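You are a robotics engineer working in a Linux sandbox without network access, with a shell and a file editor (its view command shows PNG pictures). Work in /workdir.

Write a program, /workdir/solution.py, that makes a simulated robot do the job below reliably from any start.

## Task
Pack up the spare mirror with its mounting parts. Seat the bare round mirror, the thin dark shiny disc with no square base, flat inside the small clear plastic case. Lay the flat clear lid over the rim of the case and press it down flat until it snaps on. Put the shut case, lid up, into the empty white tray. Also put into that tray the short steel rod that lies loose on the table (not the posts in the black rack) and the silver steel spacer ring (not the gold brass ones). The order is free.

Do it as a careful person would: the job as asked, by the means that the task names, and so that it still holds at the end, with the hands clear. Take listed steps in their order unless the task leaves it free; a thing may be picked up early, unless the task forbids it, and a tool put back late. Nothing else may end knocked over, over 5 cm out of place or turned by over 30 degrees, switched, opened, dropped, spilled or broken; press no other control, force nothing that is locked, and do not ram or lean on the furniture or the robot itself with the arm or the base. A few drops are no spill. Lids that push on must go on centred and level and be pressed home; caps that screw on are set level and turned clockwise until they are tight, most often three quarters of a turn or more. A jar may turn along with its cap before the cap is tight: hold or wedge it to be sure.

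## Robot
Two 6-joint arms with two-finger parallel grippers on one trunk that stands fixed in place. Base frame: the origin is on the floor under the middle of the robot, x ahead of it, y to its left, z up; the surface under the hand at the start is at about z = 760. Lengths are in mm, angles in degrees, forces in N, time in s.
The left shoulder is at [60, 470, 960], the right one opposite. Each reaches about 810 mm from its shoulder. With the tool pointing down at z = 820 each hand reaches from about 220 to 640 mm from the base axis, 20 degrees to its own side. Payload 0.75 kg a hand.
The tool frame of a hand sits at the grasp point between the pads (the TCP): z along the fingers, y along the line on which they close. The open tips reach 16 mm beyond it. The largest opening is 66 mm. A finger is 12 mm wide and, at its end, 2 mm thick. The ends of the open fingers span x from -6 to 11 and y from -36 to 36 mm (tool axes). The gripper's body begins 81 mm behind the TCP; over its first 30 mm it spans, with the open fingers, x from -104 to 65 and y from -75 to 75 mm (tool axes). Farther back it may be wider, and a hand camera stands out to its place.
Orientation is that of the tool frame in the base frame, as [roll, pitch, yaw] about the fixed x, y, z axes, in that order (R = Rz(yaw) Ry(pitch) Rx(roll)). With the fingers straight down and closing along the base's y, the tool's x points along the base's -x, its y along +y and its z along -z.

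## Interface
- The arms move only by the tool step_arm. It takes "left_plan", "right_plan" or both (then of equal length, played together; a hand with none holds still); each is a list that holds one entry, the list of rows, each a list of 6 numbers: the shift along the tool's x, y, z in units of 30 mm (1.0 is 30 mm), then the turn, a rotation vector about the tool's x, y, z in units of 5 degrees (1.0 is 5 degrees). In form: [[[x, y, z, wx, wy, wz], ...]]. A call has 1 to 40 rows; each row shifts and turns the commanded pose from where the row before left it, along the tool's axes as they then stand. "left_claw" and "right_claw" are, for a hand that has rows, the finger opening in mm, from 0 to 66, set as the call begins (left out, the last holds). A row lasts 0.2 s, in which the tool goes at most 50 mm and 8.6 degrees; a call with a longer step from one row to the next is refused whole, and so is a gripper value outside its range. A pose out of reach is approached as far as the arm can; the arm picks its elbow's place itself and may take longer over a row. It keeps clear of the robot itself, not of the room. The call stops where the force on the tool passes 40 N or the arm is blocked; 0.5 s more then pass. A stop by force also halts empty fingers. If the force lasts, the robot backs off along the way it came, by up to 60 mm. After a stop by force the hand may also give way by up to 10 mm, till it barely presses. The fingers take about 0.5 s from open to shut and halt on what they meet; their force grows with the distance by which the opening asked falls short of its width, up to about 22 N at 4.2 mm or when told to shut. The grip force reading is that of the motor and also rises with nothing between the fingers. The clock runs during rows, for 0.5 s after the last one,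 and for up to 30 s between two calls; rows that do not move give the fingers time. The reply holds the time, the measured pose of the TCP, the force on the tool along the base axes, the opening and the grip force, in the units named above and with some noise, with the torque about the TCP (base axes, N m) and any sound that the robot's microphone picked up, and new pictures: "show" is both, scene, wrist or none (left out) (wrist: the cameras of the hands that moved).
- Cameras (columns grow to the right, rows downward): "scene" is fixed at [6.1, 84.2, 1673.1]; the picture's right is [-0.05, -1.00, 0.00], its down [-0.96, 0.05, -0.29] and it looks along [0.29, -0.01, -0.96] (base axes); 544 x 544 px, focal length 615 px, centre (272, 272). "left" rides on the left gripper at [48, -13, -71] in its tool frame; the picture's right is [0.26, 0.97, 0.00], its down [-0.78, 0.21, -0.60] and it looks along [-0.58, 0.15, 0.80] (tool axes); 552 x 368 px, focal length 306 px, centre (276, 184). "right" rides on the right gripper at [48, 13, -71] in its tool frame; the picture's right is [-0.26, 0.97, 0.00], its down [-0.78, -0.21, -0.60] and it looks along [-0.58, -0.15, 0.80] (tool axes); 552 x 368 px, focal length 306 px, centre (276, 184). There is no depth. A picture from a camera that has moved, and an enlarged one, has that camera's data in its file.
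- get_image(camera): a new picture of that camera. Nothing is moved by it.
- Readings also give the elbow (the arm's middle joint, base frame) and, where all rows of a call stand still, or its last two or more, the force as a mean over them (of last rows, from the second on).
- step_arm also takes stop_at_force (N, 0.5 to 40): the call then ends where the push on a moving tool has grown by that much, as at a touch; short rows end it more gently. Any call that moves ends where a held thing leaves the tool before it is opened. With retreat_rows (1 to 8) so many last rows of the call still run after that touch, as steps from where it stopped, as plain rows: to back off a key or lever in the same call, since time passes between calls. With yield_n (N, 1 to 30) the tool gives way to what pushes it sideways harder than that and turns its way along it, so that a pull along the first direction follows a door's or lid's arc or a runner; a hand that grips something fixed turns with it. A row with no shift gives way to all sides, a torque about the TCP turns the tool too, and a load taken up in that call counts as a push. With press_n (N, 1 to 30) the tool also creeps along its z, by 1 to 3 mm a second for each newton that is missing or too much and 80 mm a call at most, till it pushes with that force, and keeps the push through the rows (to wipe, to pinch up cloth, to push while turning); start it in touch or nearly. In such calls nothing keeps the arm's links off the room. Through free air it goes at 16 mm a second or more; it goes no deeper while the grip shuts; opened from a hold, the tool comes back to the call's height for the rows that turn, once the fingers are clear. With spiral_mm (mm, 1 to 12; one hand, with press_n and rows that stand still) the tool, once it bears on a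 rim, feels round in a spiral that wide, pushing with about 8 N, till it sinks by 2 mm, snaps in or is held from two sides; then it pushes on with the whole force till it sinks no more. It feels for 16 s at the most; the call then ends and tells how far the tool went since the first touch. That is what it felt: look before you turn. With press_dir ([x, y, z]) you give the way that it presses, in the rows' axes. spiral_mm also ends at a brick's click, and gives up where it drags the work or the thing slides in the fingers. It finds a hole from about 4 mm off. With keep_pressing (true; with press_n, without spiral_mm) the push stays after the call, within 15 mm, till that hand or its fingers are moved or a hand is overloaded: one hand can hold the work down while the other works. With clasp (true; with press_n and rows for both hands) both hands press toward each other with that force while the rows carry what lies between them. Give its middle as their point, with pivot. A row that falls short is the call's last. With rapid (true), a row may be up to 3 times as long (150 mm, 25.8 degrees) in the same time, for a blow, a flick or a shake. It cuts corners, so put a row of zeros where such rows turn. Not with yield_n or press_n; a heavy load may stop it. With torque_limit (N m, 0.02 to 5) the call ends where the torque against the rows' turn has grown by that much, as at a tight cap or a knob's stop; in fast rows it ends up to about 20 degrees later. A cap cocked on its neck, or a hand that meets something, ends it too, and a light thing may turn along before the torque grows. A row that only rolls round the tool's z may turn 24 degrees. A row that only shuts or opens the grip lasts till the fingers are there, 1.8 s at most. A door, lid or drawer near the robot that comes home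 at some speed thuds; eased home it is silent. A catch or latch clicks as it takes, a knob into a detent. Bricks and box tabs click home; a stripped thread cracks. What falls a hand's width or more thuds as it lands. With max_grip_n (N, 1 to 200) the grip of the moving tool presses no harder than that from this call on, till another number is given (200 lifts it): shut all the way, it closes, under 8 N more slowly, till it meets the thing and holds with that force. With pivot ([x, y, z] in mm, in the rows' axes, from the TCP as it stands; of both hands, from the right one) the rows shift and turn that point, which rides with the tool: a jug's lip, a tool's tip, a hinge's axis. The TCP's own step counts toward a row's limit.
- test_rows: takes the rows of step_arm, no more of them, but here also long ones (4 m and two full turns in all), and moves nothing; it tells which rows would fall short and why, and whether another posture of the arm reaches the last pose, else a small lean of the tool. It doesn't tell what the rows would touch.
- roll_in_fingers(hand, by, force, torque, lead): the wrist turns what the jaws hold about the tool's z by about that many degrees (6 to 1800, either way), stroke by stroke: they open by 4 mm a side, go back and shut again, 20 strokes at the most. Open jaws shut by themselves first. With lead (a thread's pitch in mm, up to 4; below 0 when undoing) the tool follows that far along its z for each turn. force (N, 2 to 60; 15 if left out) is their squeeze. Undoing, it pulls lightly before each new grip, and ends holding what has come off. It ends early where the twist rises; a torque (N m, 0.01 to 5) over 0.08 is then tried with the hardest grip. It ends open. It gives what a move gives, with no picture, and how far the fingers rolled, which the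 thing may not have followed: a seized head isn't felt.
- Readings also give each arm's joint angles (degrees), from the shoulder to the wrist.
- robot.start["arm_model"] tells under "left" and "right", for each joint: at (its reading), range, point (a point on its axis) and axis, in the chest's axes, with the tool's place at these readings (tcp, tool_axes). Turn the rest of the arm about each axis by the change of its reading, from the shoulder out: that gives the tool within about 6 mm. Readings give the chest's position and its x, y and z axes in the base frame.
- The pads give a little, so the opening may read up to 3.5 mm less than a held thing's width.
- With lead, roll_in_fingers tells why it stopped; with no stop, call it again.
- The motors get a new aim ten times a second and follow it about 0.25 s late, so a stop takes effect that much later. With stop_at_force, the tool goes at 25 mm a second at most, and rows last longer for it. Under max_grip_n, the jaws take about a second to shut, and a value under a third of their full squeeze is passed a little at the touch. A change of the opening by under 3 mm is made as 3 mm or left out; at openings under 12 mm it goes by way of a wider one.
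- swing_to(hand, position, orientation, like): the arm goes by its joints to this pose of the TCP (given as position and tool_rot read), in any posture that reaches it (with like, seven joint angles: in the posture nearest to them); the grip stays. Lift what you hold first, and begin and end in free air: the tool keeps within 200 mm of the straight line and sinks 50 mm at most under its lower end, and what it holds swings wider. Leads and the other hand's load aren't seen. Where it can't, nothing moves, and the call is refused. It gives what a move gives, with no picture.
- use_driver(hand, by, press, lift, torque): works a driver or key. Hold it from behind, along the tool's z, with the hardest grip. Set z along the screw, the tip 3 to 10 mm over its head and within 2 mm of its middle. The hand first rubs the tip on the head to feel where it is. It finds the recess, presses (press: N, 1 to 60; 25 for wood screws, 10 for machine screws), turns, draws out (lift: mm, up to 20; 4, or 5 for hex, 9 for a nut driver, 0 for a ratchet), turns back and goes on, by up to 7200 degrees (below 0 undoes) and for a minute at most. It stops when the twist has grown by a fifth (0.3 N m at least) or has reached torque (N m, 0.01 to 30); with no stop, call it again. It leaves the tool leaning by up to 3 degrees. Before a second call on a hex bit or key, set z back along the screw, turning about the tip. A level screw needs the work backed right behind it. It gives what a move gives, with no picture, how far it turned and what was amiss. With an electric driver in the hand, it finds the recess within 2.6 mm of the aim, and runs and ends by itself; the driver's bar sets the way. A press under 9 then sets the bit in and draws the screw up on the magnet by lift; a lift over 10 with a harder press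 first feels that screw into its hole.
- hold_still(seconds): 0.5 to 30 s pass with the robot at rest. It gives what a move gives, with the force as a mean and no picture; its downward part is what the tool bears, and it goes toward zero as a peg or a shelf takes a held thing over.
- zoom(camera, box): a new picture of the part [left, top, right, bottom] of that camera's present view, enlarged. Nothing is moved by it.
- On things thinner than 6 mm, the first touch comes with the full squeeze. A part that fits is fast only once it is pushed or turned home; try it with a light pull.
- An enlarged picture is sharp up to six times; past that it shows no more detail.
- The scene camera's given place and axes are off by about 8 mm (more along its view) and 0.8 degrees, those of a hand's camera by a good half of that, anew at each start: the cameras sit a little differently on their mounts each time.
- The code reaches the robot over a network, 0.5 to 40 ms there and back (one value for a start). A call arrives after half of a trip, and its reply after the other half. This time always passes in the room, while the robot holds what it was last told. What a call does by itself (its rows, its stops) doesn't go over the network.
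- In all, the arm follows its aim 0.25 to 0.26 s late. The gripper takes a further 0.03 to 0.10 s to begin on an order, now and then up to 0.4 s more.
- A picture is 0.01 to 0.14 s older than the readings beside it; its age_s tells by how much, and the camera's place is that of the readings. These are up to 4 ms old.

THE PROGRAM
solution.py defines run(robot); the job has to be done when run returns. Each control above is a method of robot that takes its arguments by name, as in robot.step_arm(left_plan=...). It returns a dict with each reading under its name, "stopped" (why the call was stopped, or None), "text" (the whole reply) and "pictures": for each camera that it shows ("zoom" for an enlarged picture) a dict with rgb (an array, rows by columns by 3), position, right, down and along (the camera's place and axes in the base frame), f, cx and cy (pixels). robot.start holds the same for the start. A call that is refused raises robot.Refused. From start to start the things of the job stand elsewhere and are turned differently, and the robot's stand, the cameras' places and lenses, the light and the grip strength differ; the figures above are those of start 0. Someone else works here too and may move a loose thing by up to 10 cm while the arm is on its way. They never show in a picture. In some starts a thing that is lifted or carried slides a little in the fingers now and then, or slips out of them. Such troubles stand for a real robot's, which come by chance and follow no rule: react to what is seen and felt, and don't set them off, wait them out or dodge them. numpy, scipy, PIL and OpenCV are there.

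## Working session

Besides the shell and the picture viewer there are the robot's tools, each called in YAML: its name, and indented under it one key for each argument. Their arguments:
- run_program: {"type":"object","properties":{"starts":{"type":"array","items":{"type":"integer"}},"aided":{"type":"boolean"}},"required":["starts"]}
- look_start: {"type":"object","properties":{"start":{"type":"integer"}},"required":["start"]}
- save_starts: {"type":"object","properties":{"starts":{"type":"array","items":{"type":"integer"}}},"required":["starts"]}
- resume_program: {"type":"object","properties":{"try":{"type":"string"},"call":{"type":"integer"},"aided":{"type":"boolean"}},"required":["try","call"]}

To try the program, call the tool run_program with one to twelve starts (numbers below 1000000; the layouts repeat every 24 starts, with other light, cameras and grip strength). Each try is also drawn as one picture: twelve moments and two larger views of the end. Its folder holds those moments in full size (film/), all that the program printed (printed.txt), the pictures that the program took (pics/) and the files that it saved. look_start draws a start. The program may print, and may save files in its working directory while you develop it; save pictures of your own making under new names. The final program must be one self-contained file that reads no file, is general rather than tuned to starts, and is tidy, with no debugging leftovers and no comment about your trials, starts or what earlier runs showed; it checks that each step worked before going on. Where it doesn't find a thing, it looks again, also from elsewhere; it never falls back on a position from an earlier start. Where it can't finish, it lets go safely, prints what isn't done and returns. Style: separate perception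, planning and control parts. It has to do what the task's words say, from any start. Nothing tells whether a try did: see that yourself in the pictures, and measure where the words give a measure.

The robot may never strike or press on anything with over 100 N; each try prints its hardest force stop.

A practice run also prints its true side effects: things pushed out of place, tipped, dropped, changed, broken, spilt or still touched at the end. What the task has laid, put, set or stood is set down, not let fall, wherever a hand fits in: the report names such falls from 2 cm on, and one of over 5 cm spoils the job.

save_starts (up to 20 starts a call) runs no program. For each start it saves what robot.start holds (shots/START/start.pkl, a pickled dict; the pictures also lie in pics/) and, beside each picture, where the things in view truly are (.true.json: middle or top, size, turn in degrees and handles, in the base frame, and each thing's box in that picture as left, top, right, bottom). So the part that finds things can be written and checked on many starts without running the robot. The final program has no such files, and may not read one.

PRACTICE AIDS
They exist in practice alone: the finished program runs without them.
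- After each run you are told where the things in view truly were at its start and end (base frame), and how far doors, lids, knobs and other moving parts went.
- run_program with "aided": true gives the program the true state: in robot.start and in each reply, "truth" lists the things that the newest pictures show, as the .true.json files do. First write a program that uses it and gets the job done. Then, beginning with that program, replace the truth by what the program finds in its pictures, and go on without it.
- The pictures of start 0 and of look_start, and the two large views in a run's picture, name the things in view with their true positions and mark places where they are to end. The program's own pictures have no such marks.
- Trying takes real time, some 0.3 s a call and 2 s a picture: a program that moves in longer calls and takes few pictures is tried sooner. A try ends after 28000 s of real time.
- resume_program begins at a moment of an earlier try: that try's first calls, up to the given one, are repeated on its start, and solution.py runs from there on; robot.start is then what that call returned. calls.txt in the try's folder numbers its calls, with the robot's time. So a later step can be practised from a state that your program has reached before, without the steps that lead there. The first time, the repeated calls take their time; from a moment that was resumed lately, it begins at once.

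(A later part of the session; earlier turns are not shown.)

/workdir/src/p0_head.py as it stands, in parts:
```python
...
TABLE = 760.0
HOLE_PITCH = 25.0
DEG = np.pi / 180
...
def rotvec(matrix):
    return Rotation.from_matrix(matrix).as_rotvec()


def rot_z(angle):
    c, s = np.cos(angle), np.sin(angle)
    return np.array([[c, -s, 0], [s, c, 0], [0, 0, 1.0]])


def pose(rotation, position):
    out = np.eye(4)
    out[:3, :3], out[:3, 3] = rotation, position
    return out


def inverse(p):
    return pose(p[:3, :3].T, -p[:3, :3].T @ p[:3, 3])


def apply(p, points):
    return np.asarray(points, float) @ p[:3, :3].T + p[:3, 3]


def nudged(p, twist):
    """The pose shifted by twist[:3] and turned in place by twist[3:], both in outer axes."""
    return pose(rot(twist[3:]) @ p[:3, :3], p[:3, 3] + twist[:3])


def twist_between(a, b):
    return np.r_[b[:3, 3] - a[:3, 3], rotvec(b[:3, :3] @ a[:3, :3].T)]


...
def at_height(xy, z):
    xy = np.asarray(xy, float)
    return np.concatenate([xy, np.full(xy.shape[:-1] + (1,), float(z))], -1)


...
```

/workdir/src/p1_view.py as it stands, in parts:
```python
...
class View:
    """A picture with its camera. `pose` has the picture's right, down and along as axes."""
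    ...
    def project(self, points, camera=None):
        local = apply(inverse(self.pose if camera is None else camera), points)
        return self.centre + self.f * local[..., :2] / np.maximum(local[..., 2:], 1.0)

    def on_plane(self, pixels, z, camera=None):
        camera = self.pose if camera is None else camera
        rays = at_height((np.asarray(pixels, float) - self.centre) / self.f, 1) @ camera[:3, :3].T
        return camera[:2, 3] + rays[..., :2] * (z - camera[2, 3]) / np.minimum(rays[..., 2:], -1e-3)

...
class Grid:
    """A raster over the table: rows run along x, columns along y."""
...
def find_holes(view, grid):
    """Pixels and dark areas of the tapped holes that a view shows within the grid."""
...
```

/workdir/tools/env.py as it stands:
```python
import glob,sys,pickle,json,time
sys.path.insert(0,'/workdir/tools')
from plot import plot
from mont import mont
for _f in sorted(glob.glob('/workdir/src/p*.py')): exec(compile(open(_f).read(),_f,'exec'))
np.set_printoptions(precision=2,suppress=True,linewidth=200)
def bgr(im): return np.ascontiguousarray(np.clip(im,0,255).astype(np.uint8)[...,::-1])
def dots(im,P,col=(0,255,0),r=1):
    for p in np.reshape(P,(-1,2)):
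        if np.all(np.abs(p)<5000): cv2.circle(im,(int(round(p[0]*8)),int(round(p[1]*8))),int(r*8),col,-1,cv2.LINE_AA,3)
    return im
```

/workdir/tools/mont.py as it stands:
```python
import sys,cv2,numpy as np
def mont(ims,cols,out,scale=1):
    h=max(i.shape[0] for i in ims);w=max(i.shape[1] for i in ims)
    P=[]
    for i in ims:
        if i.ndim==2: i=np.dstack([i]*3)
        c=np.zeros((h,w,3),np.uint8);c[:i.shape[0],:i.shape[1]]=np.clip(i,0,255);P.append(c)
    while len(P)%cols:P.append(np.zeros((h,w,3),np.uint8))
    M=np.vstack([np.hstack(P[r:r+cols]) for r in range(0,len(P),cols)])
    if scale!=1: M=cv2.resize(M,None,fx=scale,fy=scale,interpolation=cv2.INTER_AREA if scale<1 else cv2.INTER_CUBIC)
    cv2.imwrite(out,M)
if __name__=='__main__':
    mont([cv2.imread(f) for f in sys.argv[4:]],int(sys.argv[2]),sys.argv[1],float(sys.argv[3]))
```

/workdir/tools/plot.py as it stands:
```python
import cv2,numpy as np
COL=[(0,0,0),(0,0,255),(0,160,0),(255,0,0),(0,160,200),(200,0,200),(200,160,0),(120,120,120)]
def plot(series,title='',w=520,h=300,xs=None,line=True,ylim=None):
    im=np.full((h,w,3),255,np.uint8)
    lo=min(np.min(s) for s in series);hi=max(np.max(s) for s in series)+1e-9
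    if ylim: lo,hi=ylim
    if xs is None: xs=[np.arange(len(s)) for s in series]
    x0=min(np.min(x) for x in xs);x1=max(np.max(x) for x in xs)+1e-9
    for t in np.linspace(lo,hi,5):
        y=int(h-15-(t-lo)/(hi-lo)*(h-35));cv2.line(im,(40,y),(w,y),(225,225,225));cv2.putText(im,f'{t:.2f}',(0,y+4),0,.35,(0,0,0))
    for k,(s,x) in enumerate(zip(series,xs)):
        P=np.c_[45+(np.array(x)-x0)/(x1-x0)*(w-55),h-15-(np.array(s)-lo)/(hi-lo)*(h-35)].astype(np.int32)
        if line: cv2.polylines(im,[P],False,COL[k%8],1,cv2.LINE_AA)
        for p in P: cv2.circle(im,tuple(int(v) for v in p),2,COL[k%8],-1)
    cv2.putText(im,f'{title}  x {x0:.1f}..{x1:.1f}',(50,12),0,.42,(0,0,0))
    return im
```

View /workdir/v/a.png

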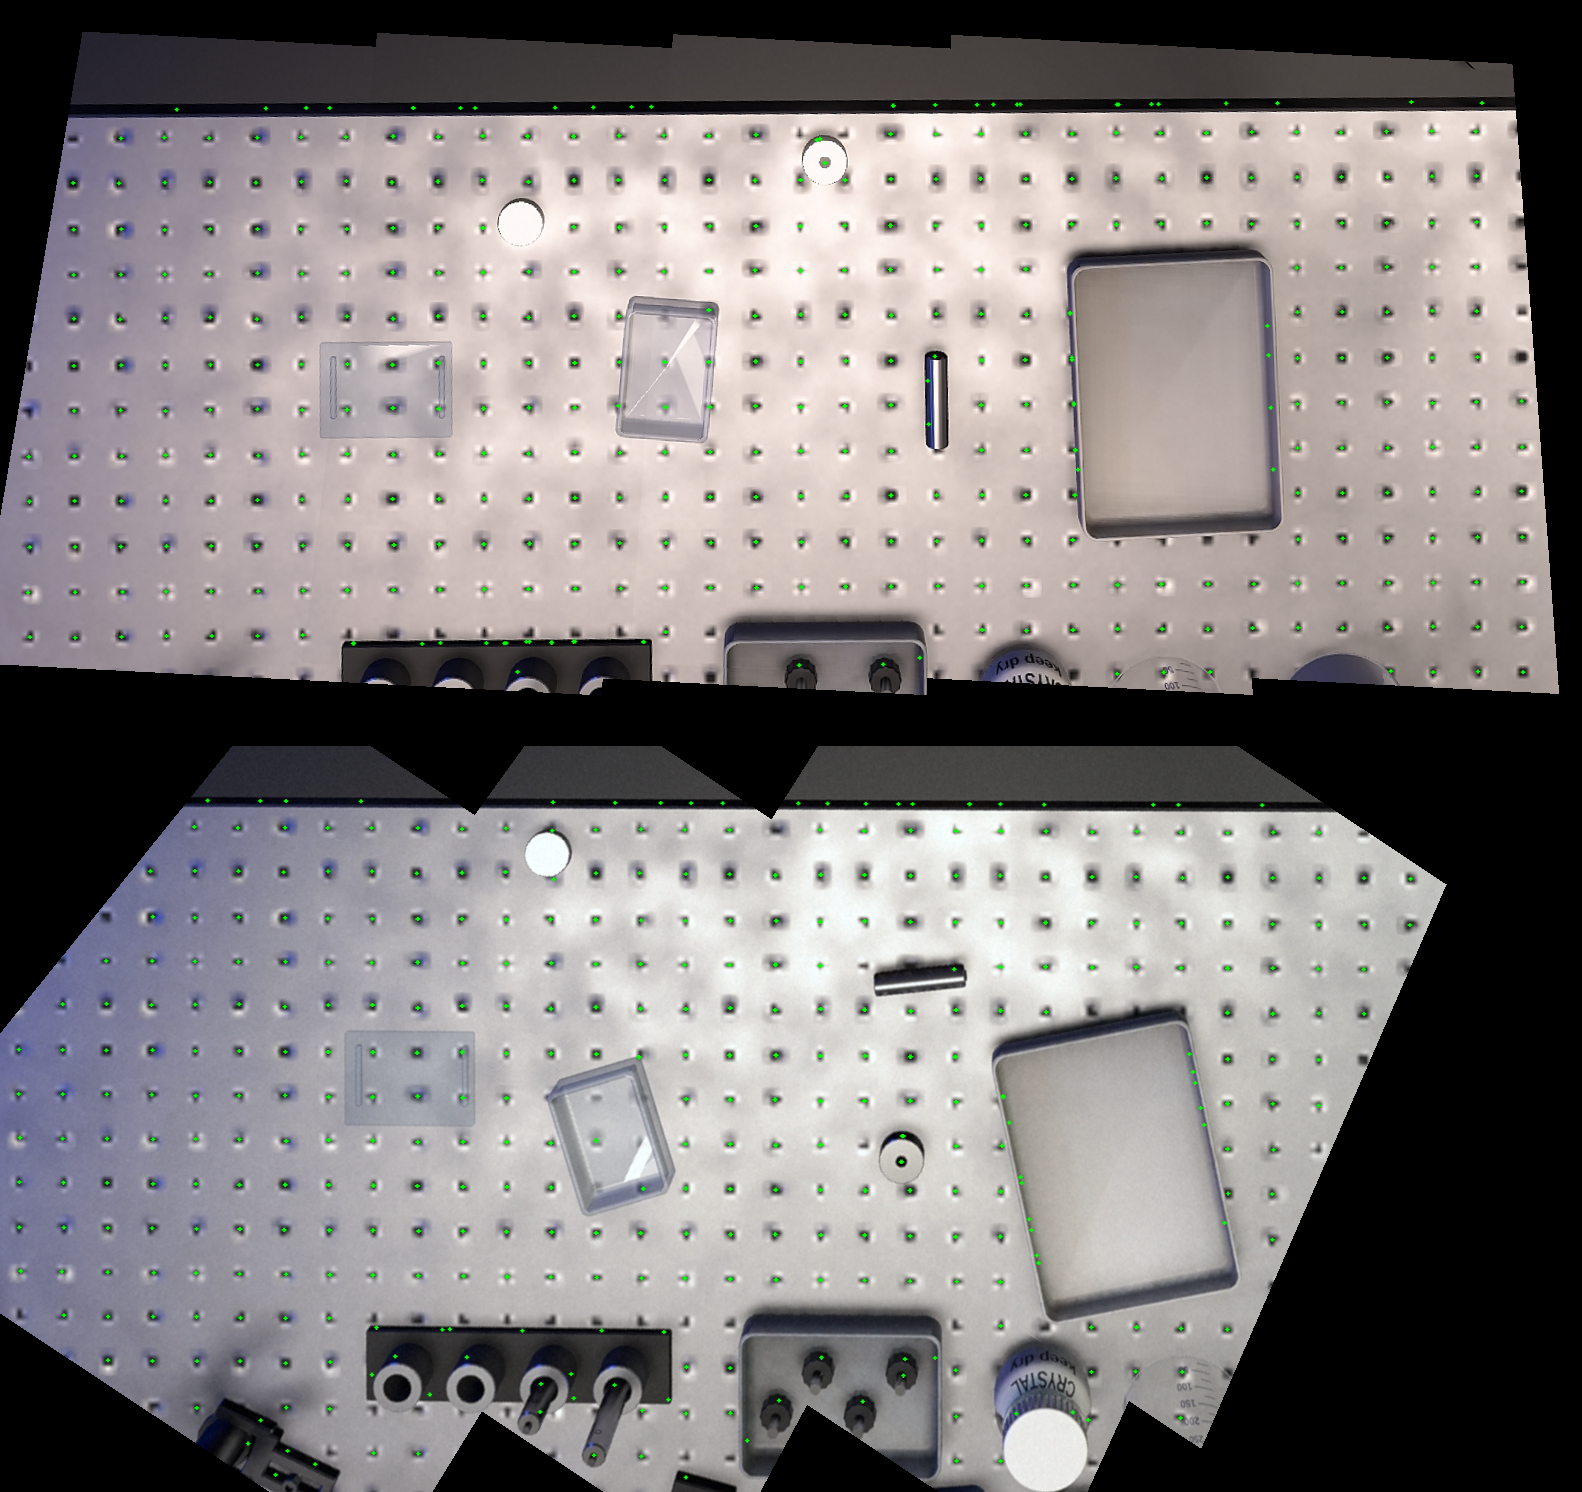

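```bash
cd /workdir; cat > src/p2_board.py <<'E'


def gauss_newton(residuals, start, steps, rounds=3):
    """Least squares with numeric derivatives. Returns the solution and its covariance."""
    x = np.array(start, float)
    for _ in range(rounds):
        r = residuals(x)
        jac = np.column_stack([(residuals(x + d) - r) / d.sum() for d in np.diag(steps)])
        cov = np.linalg.inv(jac.T @ jac)
        x -= cov @ (jac.T @ r)
    return x, cov


TWIST_STEPS = np.r_[[1e-2] * 3, [1e-4] * 3]


class Board:
    """The table's hole grid, mapped by the scene camera; it locates the hand cameras."""

    def __init__(self, views, grid):
        """Maps the holes, and corrects the given views, which all share one camera."""
        found = [find_holes(view, grid) for view in views]
        seen = np.vstack([view.on_plane(pixels, TABLE) for view, (pixels, _) in zip(views, found)])
        areas = np.concatenate([area for _, area in found])
        if len(seen) < 40:
            raise Trouble("the scene camera does not show the table's holes")
        links = seen[cKDTree(seen).query_pairs(1.1 * HOLE_PITCH, output_type="ndarray")]
        links = (links[:, 0] - links[:, 1]) @ [1, 1j]
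        turn = np.angle((links[np.abs(links) > 0.9 * HOLE_PITCH] ** 4).sum()) / 4
        self.axes, self.origin = HOLE_PITCH * rot_z(turn)[:2, :2], np.zeros(2)
        self.holes = {}
        middle = np.median(seen, 0)
        self.origin = self._phase(seen[np.linalg.norm(seen - middle, axis=1) < 90])
        first, pixels = views[0], views[0].project(at_height(seen, TABLE))
        camera, good, _ = self._fit(first, pixels, first.pose, middle, (90, 160, 260, 700, 700))
        drift = (first.on_plane(pixels[good], TABLE, camera) - seen[good]).mean(0)
        shift = 0.3 * drift + 0.7 * (camera[:2, 3] - first.eye[:2])
        self.origin = self.origin - shift
        self.scene_pose = nudged(camera, np.r_[-shift, 0, 0, 0, 0])
        places = first.on_plane(pixels[good], TABLE, self.scene_pose)
        for view in views:
            view.pose = self.scene_pose
        groups = {}
        for node, place, area in zip(self._nodes(places), places, areas[good]):
            groups.setdefault(tuple(node), []).append([*place, area])
        self.holes = {node: np.mean(group, 0) for node, group in groups.items()}

    def _lattice(self, places):
        return (places - self.origin) @ self.axes / HOLE_PITCH ** 2

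    def _nodes(self, places):
        return np.rint(self._lattice(places)).astype(int)

    def _phase(self, places):
        """The common offset of these places from the grid."""
        turns = np.exp(2j * np.pi * self._lattice(places)).sum(0)
        return self.axes @ (np.angle(turns) / (2 * np.pi))

    def _mapped(self, places):
        """Place and area of the hole nearest to each place; the area is NaN if unmapped."""
        return np.array([self.holes.get(tuple(node), [*(self.origin + self.axes @ node), np.nan])
                         for node in self._nodes(places)])

    def _fit(self, view, pixels, camera, seed, radii):
        """Fits the camera to the holes, growing outward from the seed."""
        start, good, spread = camera, np.zeros(len(pixels), bool), np.full(6, np.inf)
        prior = np.r_[[8.0] * 3, [4 * DEG] * 3]
        twist = np.zeros(6)
        for k, radius in enumerate(radii):
            places = view.on_plane(pixels, TABLE, camera)
            mapped = self._mapped(places)
            miss = np.linalg.norm(places - mapped[:, :2], axis=1)
            last = k >= len(radii) - 2
            good = (np.linalg.norm(places - seed, axis=1) < radius) & (miss < (3 if last else 6))
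            if good.sum() < 3:
                break
            slant = np.linalg.norm(at_height(places, TABLE) - camera[:3, 3], axis=1)
            sigma = np.hypot(np.where(np.isnan(mapped[:, 2]), 0.9, 0.25),
                             0.3 * slant ** 2 / (view.f * (camera[2, 3] - TABLE)))
            sigma = np.hypot(sigma, miss * (0.6 if last else 0.3))[good, None]

            def residuals(x):
                seen = view.on_plane(pixels[good], TABLE, nudged(start, x))
                return np.r_[((seen - mapped[good, :2]) / sigma).ravel(), x / prior]

            twist, cov = gauss_newton(residuals, twist, TWIST_STEPS, 2)
            camera, spread = nudged(start, twist), np.sqrt(np.diag(cov))
        return camera, good, spread

    def locate(self, view, doubt):
        """Corrects a hand view's pose, whose place is good to about `doubt`. True on success."""
        ahead = view.pose[:2, 2] / np.linalg.norm(view.pose[:2, 2])
        height = view.eye[2] - TABLE
        middle, half = view.eye[:2] + 0.9 * height * ahead, 60 + 1.1 * height
        pixels, areas = find_holes(view, Grid(middle - half, middle + half, 0.75))
        if len(pixels) < 8:
            return False
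        seen = view.on_plane(pixels, TABLE)
        fits = []
        for forward, side in ((0.4, 0), (0.9, 0), (0.3, -0.5), (0.3, 0.5)):
            spot = view.eye[:2] + height * (forward * ahead + side * ahead[::-1] * (-1, 1))
            near = seen[np.argsort(np.linalg.norm(seen - spot, axis=1))[:9]]
            camera = nudged(view.pose, np.r_[-self._phase(near), 0, 0, 0, 0])
            fits.append(self._fit(view, pixels, camera, near.mean(0), (50, 80, 120, 200, 400)))
            if fits[-1][1].mean() > 0.75:
                break
        camera, good, _ = max(fits, key=lambda fit: fit[1].sum())
        if good.sum() < max(8, 0.4 * len(good)):
            return False
        camera = self._right_cell(view, pixels[good], areas[good], camera, doubt)
        camera, good, spread = self._fit(view, pixels, camera, middle, (400, 400, 400))
        twist = twist_between(view.pose, camera)
        view.info = (len(good), int(good.sum()), spread, np.median(np.linalg.norm(view.on_plane(pixels[good], TABLE, camera) - self._mapped(view.on_plane(pixels[good], TABLE, camera))[:, :2], axis=1)), pixels, good)  # DEV
        if (good.sum() < 8 or spread[3:].max() > 0.6 * DEG or np.linalg.norm(twist[3:]) > 12 * DEG
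                or np.linalg.norm(twist[:3]) > 4 * doubt):
            return False
        view.pose = camera
        return True

    def _right_cell(self, view, pixels, areas, camera, doubt):
        """Of the poses that differ by whole pitches, the one whose holes look as mapped."""
        places = view.on_plane(pixels, TABLE, camera)
        best, best_score = camera, -np.inf
        for cell in itertools.product((-2, -1, 0, 1, 2), repeat=2):
            shift = self.axes @ cell
            mapped = self._mapped(places + shift)[:, 2]
            known = ~np.isnan(mapped)
            score = -0.5 * np.sum((camera[:2, 3] + shift - view.eye[:2]) ** 2) / doubt ** 2
            if known.sum() >= 10:
                likeness = np.corrcoef(mapped[known], areas[known])[0, 1]
                score -= 0.2 * known.sum() * np.log(1 - np.clip(likeness, 0, 0.97) ** 2)
            if score > best_score:
                best, best_score = nudged(camera, np.r_[shift, 0, 0, 0, 0]), score
        return best
E
cat >> src/p0_head.py <<'E'


class Trouble(Exception):
    """A step did not work out as planned."""
E
cat > /tmp/t3.py <<'E'
exec(open('tools/env.py').read())
def read_pose(r,h): return pose(Rotation.from_euler('xyz',r[h+'_tool_rot'],degrees=True).as_matrix(),r[h+'_position'])
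ims=[]
for run in ['006_start0','006_start4']:
    st,L=pickle.load(open(f'runs/{run}/log.pkl','rb'))
    V=[View(e['r']['pictures']['zoom']) for e in L if e['tag']=='tile']
    p0=V[0].pose.copy();t=time.time()
    B=Board(V,Grid((150,-400),(560,560),0.75))
    tw=twist_between(p0,B.scene_pose);print(run,time.time()-t,tw[:3],tw[3:]/DEG,B.origin,B.axes[1,0]/25/DEG,len(B.holes),np.std([v[:2]-B.origin-B.axes@k for k,v in B.holes.items()],0))
    for e in L:
        if 'right' in e['r']['pictures']:
            v=View(e['r']['pictures']['right']);c0=v.pose.copy();t=time.time()
            ok=B.locate(v,10);T=read_pose(e['r'],'right')
            tw=twist_between(T,v.pose@inverse(c0)@T)
            print(e['tag'],ok,'%.2f'%(time.time()-t),T[:3,3].round(),round(e['r']['right_tool_rot'][2]),tw[:3],tw[3:]/DEG,v.info[:2],'%.2f %.2f %.2f'%(v.info[2][:3].max(),v.info[2][3:].max()/DEG,v.info[3]))
E
python3 /tmp/t3.py
```

```text
006_start0 0.46137475967407227 [-1.02 -2.33  3.63] [ 0.45 -0.11  0.05] [ 0.99 -6.19] 0.22936431138644828 354 [0.33 0.35]
pic True 0.14 [ 328. -122.  924.] -180 [ 8.87 16.01 -1.59] [ 1.48 -1.82  3.39] (233, 195) 0.19 0.03 0.33
pic True 0.08 [ 330. -117.  858.] -180 [ 8.56 16.5  -1.89] [ 1.48 -1.82  3.43] (124, 105) 0.19 0.05 0.30
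pic True 0.06 [ 331. -116.  829.] 180 [ 8.98 16.12 -1.89] [ 1.46 -1.78  3.47] (92, 73) 0.20 0.05 0.26
pic True 0.07 [ 327. -122.  838.] 180 [ 8.71 16.28 -1.99] [ 1.49 -1.72  3.45] (106, 85) 0.19 0.05 0.22
pic True 0.08 [ 340. -108.  855.] -176 [ 8.49 16.28 -1.67] [ 1.47 -1.78  3.41] (129, 105) 0.20 0.05 0.33
pic True 0.07 [ 331. -121.  841.] 180 [ 8.82 16.38 -1.9 ] [ 1.52 -1.72  3.45] (101, 85) 0.20 0.05 0.21
pic True 0.07 [ 321. -131.  842.] 176 [ 9.07 16.63 -2.11] [ 1.5  -1.75  3.47] (113, 98) 0.18 0.04 0.24
pic True 0.08 [ 330. -118.  855.] 180 [ 8.75 16.43 -1.84] [ 1.47 -1.79  3.46] (118, 101) 0.21 0.05 0.30
pic True 0.07 [ 331. -118.  855.] -20 [13.62  8.85 -1.96] [ 1.11 -1.51  3.4 ] (66, 63) 0.27 0.07 0.24
pic True 0.08 [ 330. -119.  854.] -100 [ 8.19 10.71 -2.24] [ 1.43 -1.5   3.44] (129, 115) 0.18 0.04 0.24
pic True 0.08 [ 330. -119.  854.] 100 [14.47 16.44 -1.74] [ 1.2  -1.89  3.4 ] (135, 131) 0.18 0.04 0.28
pic True 0.08 [242.  -0. 856.] 179 [ 6.99 16.97 -2.8 ] [ 1.81 -1.36  3.39] (133, 104) 0.17 0.04 0.23
pic True 0.08 [380.   3. 857.] 180 [ 7.91 16.85 -2.76] [ 1.52 -1.72  3.29] (127, 102) 0.21 0.05 0.24
pic True 0.08 [ 398. -149.  840.] -120 [ 8.44 11.76 -1.62] [ 1.3  -1.69  3.43] (101, 74) 0.19 0.05 0.24
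pic True 0.08 [302. -21. 856.] -180 [ 7.57 16.87 -2.64] [ 1.66 -1.56  3.4 ] (115, 89) 0.21 0.05 0.24
finger True 0.08 [302. -20. 856.] -180 [ 7.57 16.88 -2.67] [ 1.66 -1.58  3.41] (109, 81) 0.21 0.05 0.22
finger True 0.08 [301. -20. 856.] -180 [ 7.52 16.73 -2.6 ] [ 1.68 -1.58  3.42] (88, 68) 0.22 0.05 0.25
finger True 0.08 [301. -20. 856.] -180 [ 7.62 16.77 -2.54] [ 1.68 -1.55  3.41] (86, 69) 0.20 0.05 0.21
finger True 0.07 [301. -20. 855.] -180 [ 7.52 16.78 -2.66] [ 1.66 -1.6   3.41] (81, 72) 0.17 0.06 0.18
finger True 0.08 [301. -20. 855.] -180 [ 7.56 16.76 -2.55] [ 1.67 -1.57  3.41] (109, 87) 0.22 0.05 0.24
pic True 0.05 [ 272. -224.  810.] -180 [ 9.7  15.75 -0.78] [ 1.44 -1.79  3.51] (61, 59) 0.25 0.08 0.41
touch True 0.03 [ 274. -225.  777.] -180 [ 9.37 15.79 -1.47] [ 1.48 -1.79  3.55] (31, 30) 0.25 0.09 0.37
press True 0.03 [ 274. -224.  777.] -180 [ 9.28 15.77 -1.07] [ 1.45 -1.75  3.53] (30, 29) 0.29 0.09 0.42
press True 0.03 [ 274. -224.  777.] -180 [ 9.44 15.76 -0.99] [ 1.46 -1.73  3.52] (29, 28) 0.30 0.09 0.42
up True 0.06 [ 269. -229.  827.] -180 [ 9.67 15.89 -1.87] [ 1.44 -1.81  3.5 ] (77, 73) 0.25 0.07 0.36
006_start4 0.4455687999725342 [-3.19  6.74  3.24] [-1.18 -0.45 -0.2 ] [  1.24 -11.78] -0.1869567721717596 323 [0.38 0.35]
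pic True 0.14 [ 328. -123.  926.] 180 [-18.56  -1.41   5.69] [-0.89  1.62 -0.08] (235, 204) 0.18 0.03 0.27
pic True 0.08 [ 333. -116.  859.] -180 [-18.37   0.96   5.09] [-0.96  1.59 -0.16] (124, 114) 0.19 0.04 0.22
pic True 0.06 [ 333. -115.  828.] 180 [-18.25   1.08   5.37] [-0.94  1.56 -0.18] (86, 72) 0.20 0.05 0.19
pic True 0.06 [ 327. -123.  839.] -180 [-18.34   1.28   5.19] [-0.89  1.58 -0.16] (103, 83) 0.20 0.05 0.20
pic True 0.07 [ 338. -109.  855.] -176 [-18.47   0.46   5.21] [-0.95  1.55 -0.15] (122, 104) 0.20 0.05 0.24
pic True 0.06 [ 329. -120.  842.] -180 [-17.91   1.26   5.01] [-0.93  1.6  -0.15] (115, 91) 0.18 0.04 0.19
pic True 0.07 [ 319. -130.  843.] 176 [-17.81   1.75   4.94] [-0.88  1.61 -0.14] (106, 88) 0.19 0.05 0.19
pic True 0.08 [ 327. -119.  854.] 180 [-18.09   1.19   5.08] [-0.96  1.58 -0.2 ] (116, 104) 0.20 0.05 0.23
pic True 0.07 [ 329. -119.  854.] -20 [-5.05 -7.73  4.69] [ 0.27  0.72 -0.16] (74, 71) 0.26 0.08 0.26
pic True 0.08 [ 329. -120.  854.] -100 [-15.14  16.19   4.79] [-0.68  0.66 -0.09] (117, 105) 0.24 0.06 0.47
pic True 0.08 [ 329. -120.  854.] 100 [-9.07  5.64  5.14] [-0.04  1.93 -0.09] (135, 131) 0.20 0.04 0.26
pic True 0.08 [239.  -0. 855.] 180 [-17.06   0.7    5.72] [-1.16  1.53 -0.17] (128, 104) 0.17 0.04 0.19
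pic True 0.08 [380.   3. 853.] -180 [-17.66   0.49   5.2 ] [-0.97  1.6   0.06] (121, 98) 0.20 0.04 0.24
pic True 0.06 [ 397. -148.  839.] -120 [-17.88  -6.7    4.95] [-0.7   0.89 -0.16] (107, 80) 0.18 0.06 0.34
pic True 0.07 [299. -21. 853.] -180 [-17.49   0.72   5.68] [-1.04  1.51 -0.03] (128, 96) 0.18 0.04 0.18
finger True 0.07 [299. -20. 854.] -180 [-17.48   0.73   5.47] [-1.09  1.55 -0.04] (118, 90) 0.19 0.04 0.18
finger True 0.07 [299. -20. 854.] -180 [-17.54   0.71   5.47] [-1.06  1.52 -0.03] (96, 77) 0.19 0.04 0.15
finger True 0.07 [299. -20. 854.] -180 [-17.49   0.75   5.48] [-1.07  1.54 -0.04] (89, 75) 0.17 0.05 0.13
finger True 0.07 [299. -20. 854.] -180 [-17.45   0.76   5.51] [-1.08  1.57 -0.04] (87, 75) 0.19 0.06 0.14
finger True 0.08 [299. -20. 854.] -180 [-17.46   0.73   5.5 ] [-1.08  1.56 -0.04] (126, 95) 0.18 0.04 0.16
pic True 0.05 [ 271. -226.  810.] -180 [-18.34   1.64   7.46] [-0.91  1.49 -0.35] (60, 59) 0.23 0.07 0.31
touch True 0.03 [ 272. -223.  776.] 180 [-18.68   1.64   4.51] [-0.97  1.39 -0.3 ] (30, 30) 0.25 0.09 0.21
press True 0.03 [ 272. -223.  776.] 180 [6.11 1.64 4.28] [-1.02  1.24 -0.28] (31, 31) 0.29 0.09 0.49
press True 0.03 [ 272. -223.  776.] 180 [6.22 1.71 4.24] [-1.02  1.26 -0.28] (31, 31) 0.29 0.09 0.48
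up True 0.06 [ 269. -228.  827.] 180 [-18.82   1.8    4.69] [-0.92  1.54 -0.29] (80, 78) 0.21 0.06 0.28
```

```bash
cd /workdir; cat > /tmp/t4.py <<'E'
exec(open('tools/env.py').read())
def read_pose(r,h): return pose(Rotation.from_euler('xyz',r[h+'_tool_rot'],degrees=True).as_matrix(),r[h+'_position'])
ims=[]
for run in ['006_start0','006_start4']:
    st,L=pickle.load(open(f'runs/{run}/log.pkl','rb'))
    for i,e in enumerate(L):
        if e['tag']=='fzoom':
            r=L[i-1]['r'];w=r['right_width'];print(w,r['right_finger_force'])
            if not(w>60 or 20<w<40 or w<5): continue
            v=View(e['r']['pictures']['zoom']);T=read_pose(r,'right')
            im=bgr(255*(v.rgb/255)**0.5)
            dots(im,v.project(apply(T,[[x,s*w/2,16] for x in(-6,0,6) for s in(-1,1)])),r=2)
            dots(im,v.project(apply(T,[[x,s*w/2,0] for x in(-6,0,6) for s in(-1,1)])),(0,0,255),r=2)
            ims.append(im)
mont(ims,3,'v/a.png')
for h in ['left','right']:
    M=[]
    for i in range(40):
        s=pickle.load(open(f'shots/{i}/start.pkl','rb'));v=View(s['pictures'][h]);m=inverse(read_pose(s,h))@v.pose
        M.append([*m[:3,3],*rotvec(m[:3,:3])/DEG,v.f])
    M=np.array(M);print(h,M.mean(0),M.std(0),M.min(0),M.max(0))
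E
python3 /tmp/t4.py
```

```text
53.9 0.0
30.1 0.0
11.9 0.1
0.0 18.0
65.8 0.1
54.0 0.1
30.0 0.0
12.0 0.1
0.0 21.8
65.8 0.1
left [ 48.19 -12.82 -70.24 -31.17 -23.99  72.41 305.7 ] [0.72 0.62 0.35 0.07 0.06 0.06 0.  ] [ 46.76 -14.03 -70.64 -31.37 -24.16  72.27 305.7 ] [ 49.22 -11.39 -68.2  -31.03 -23.87  72.53 305.7 ]
right [ 48.15  12.67 -70.22 -25.7  -33.38 100.78 305.7 ] [0.52 0.42 0.33 0.07 0.07 0.07 0.  ] [ 47.14  11.99 -70.64 -25.93 -33.54 100.66 305.7 ] [ 49.77  13.53 -68.56 -25.56 -33.26 100.95 305.7 ]
```

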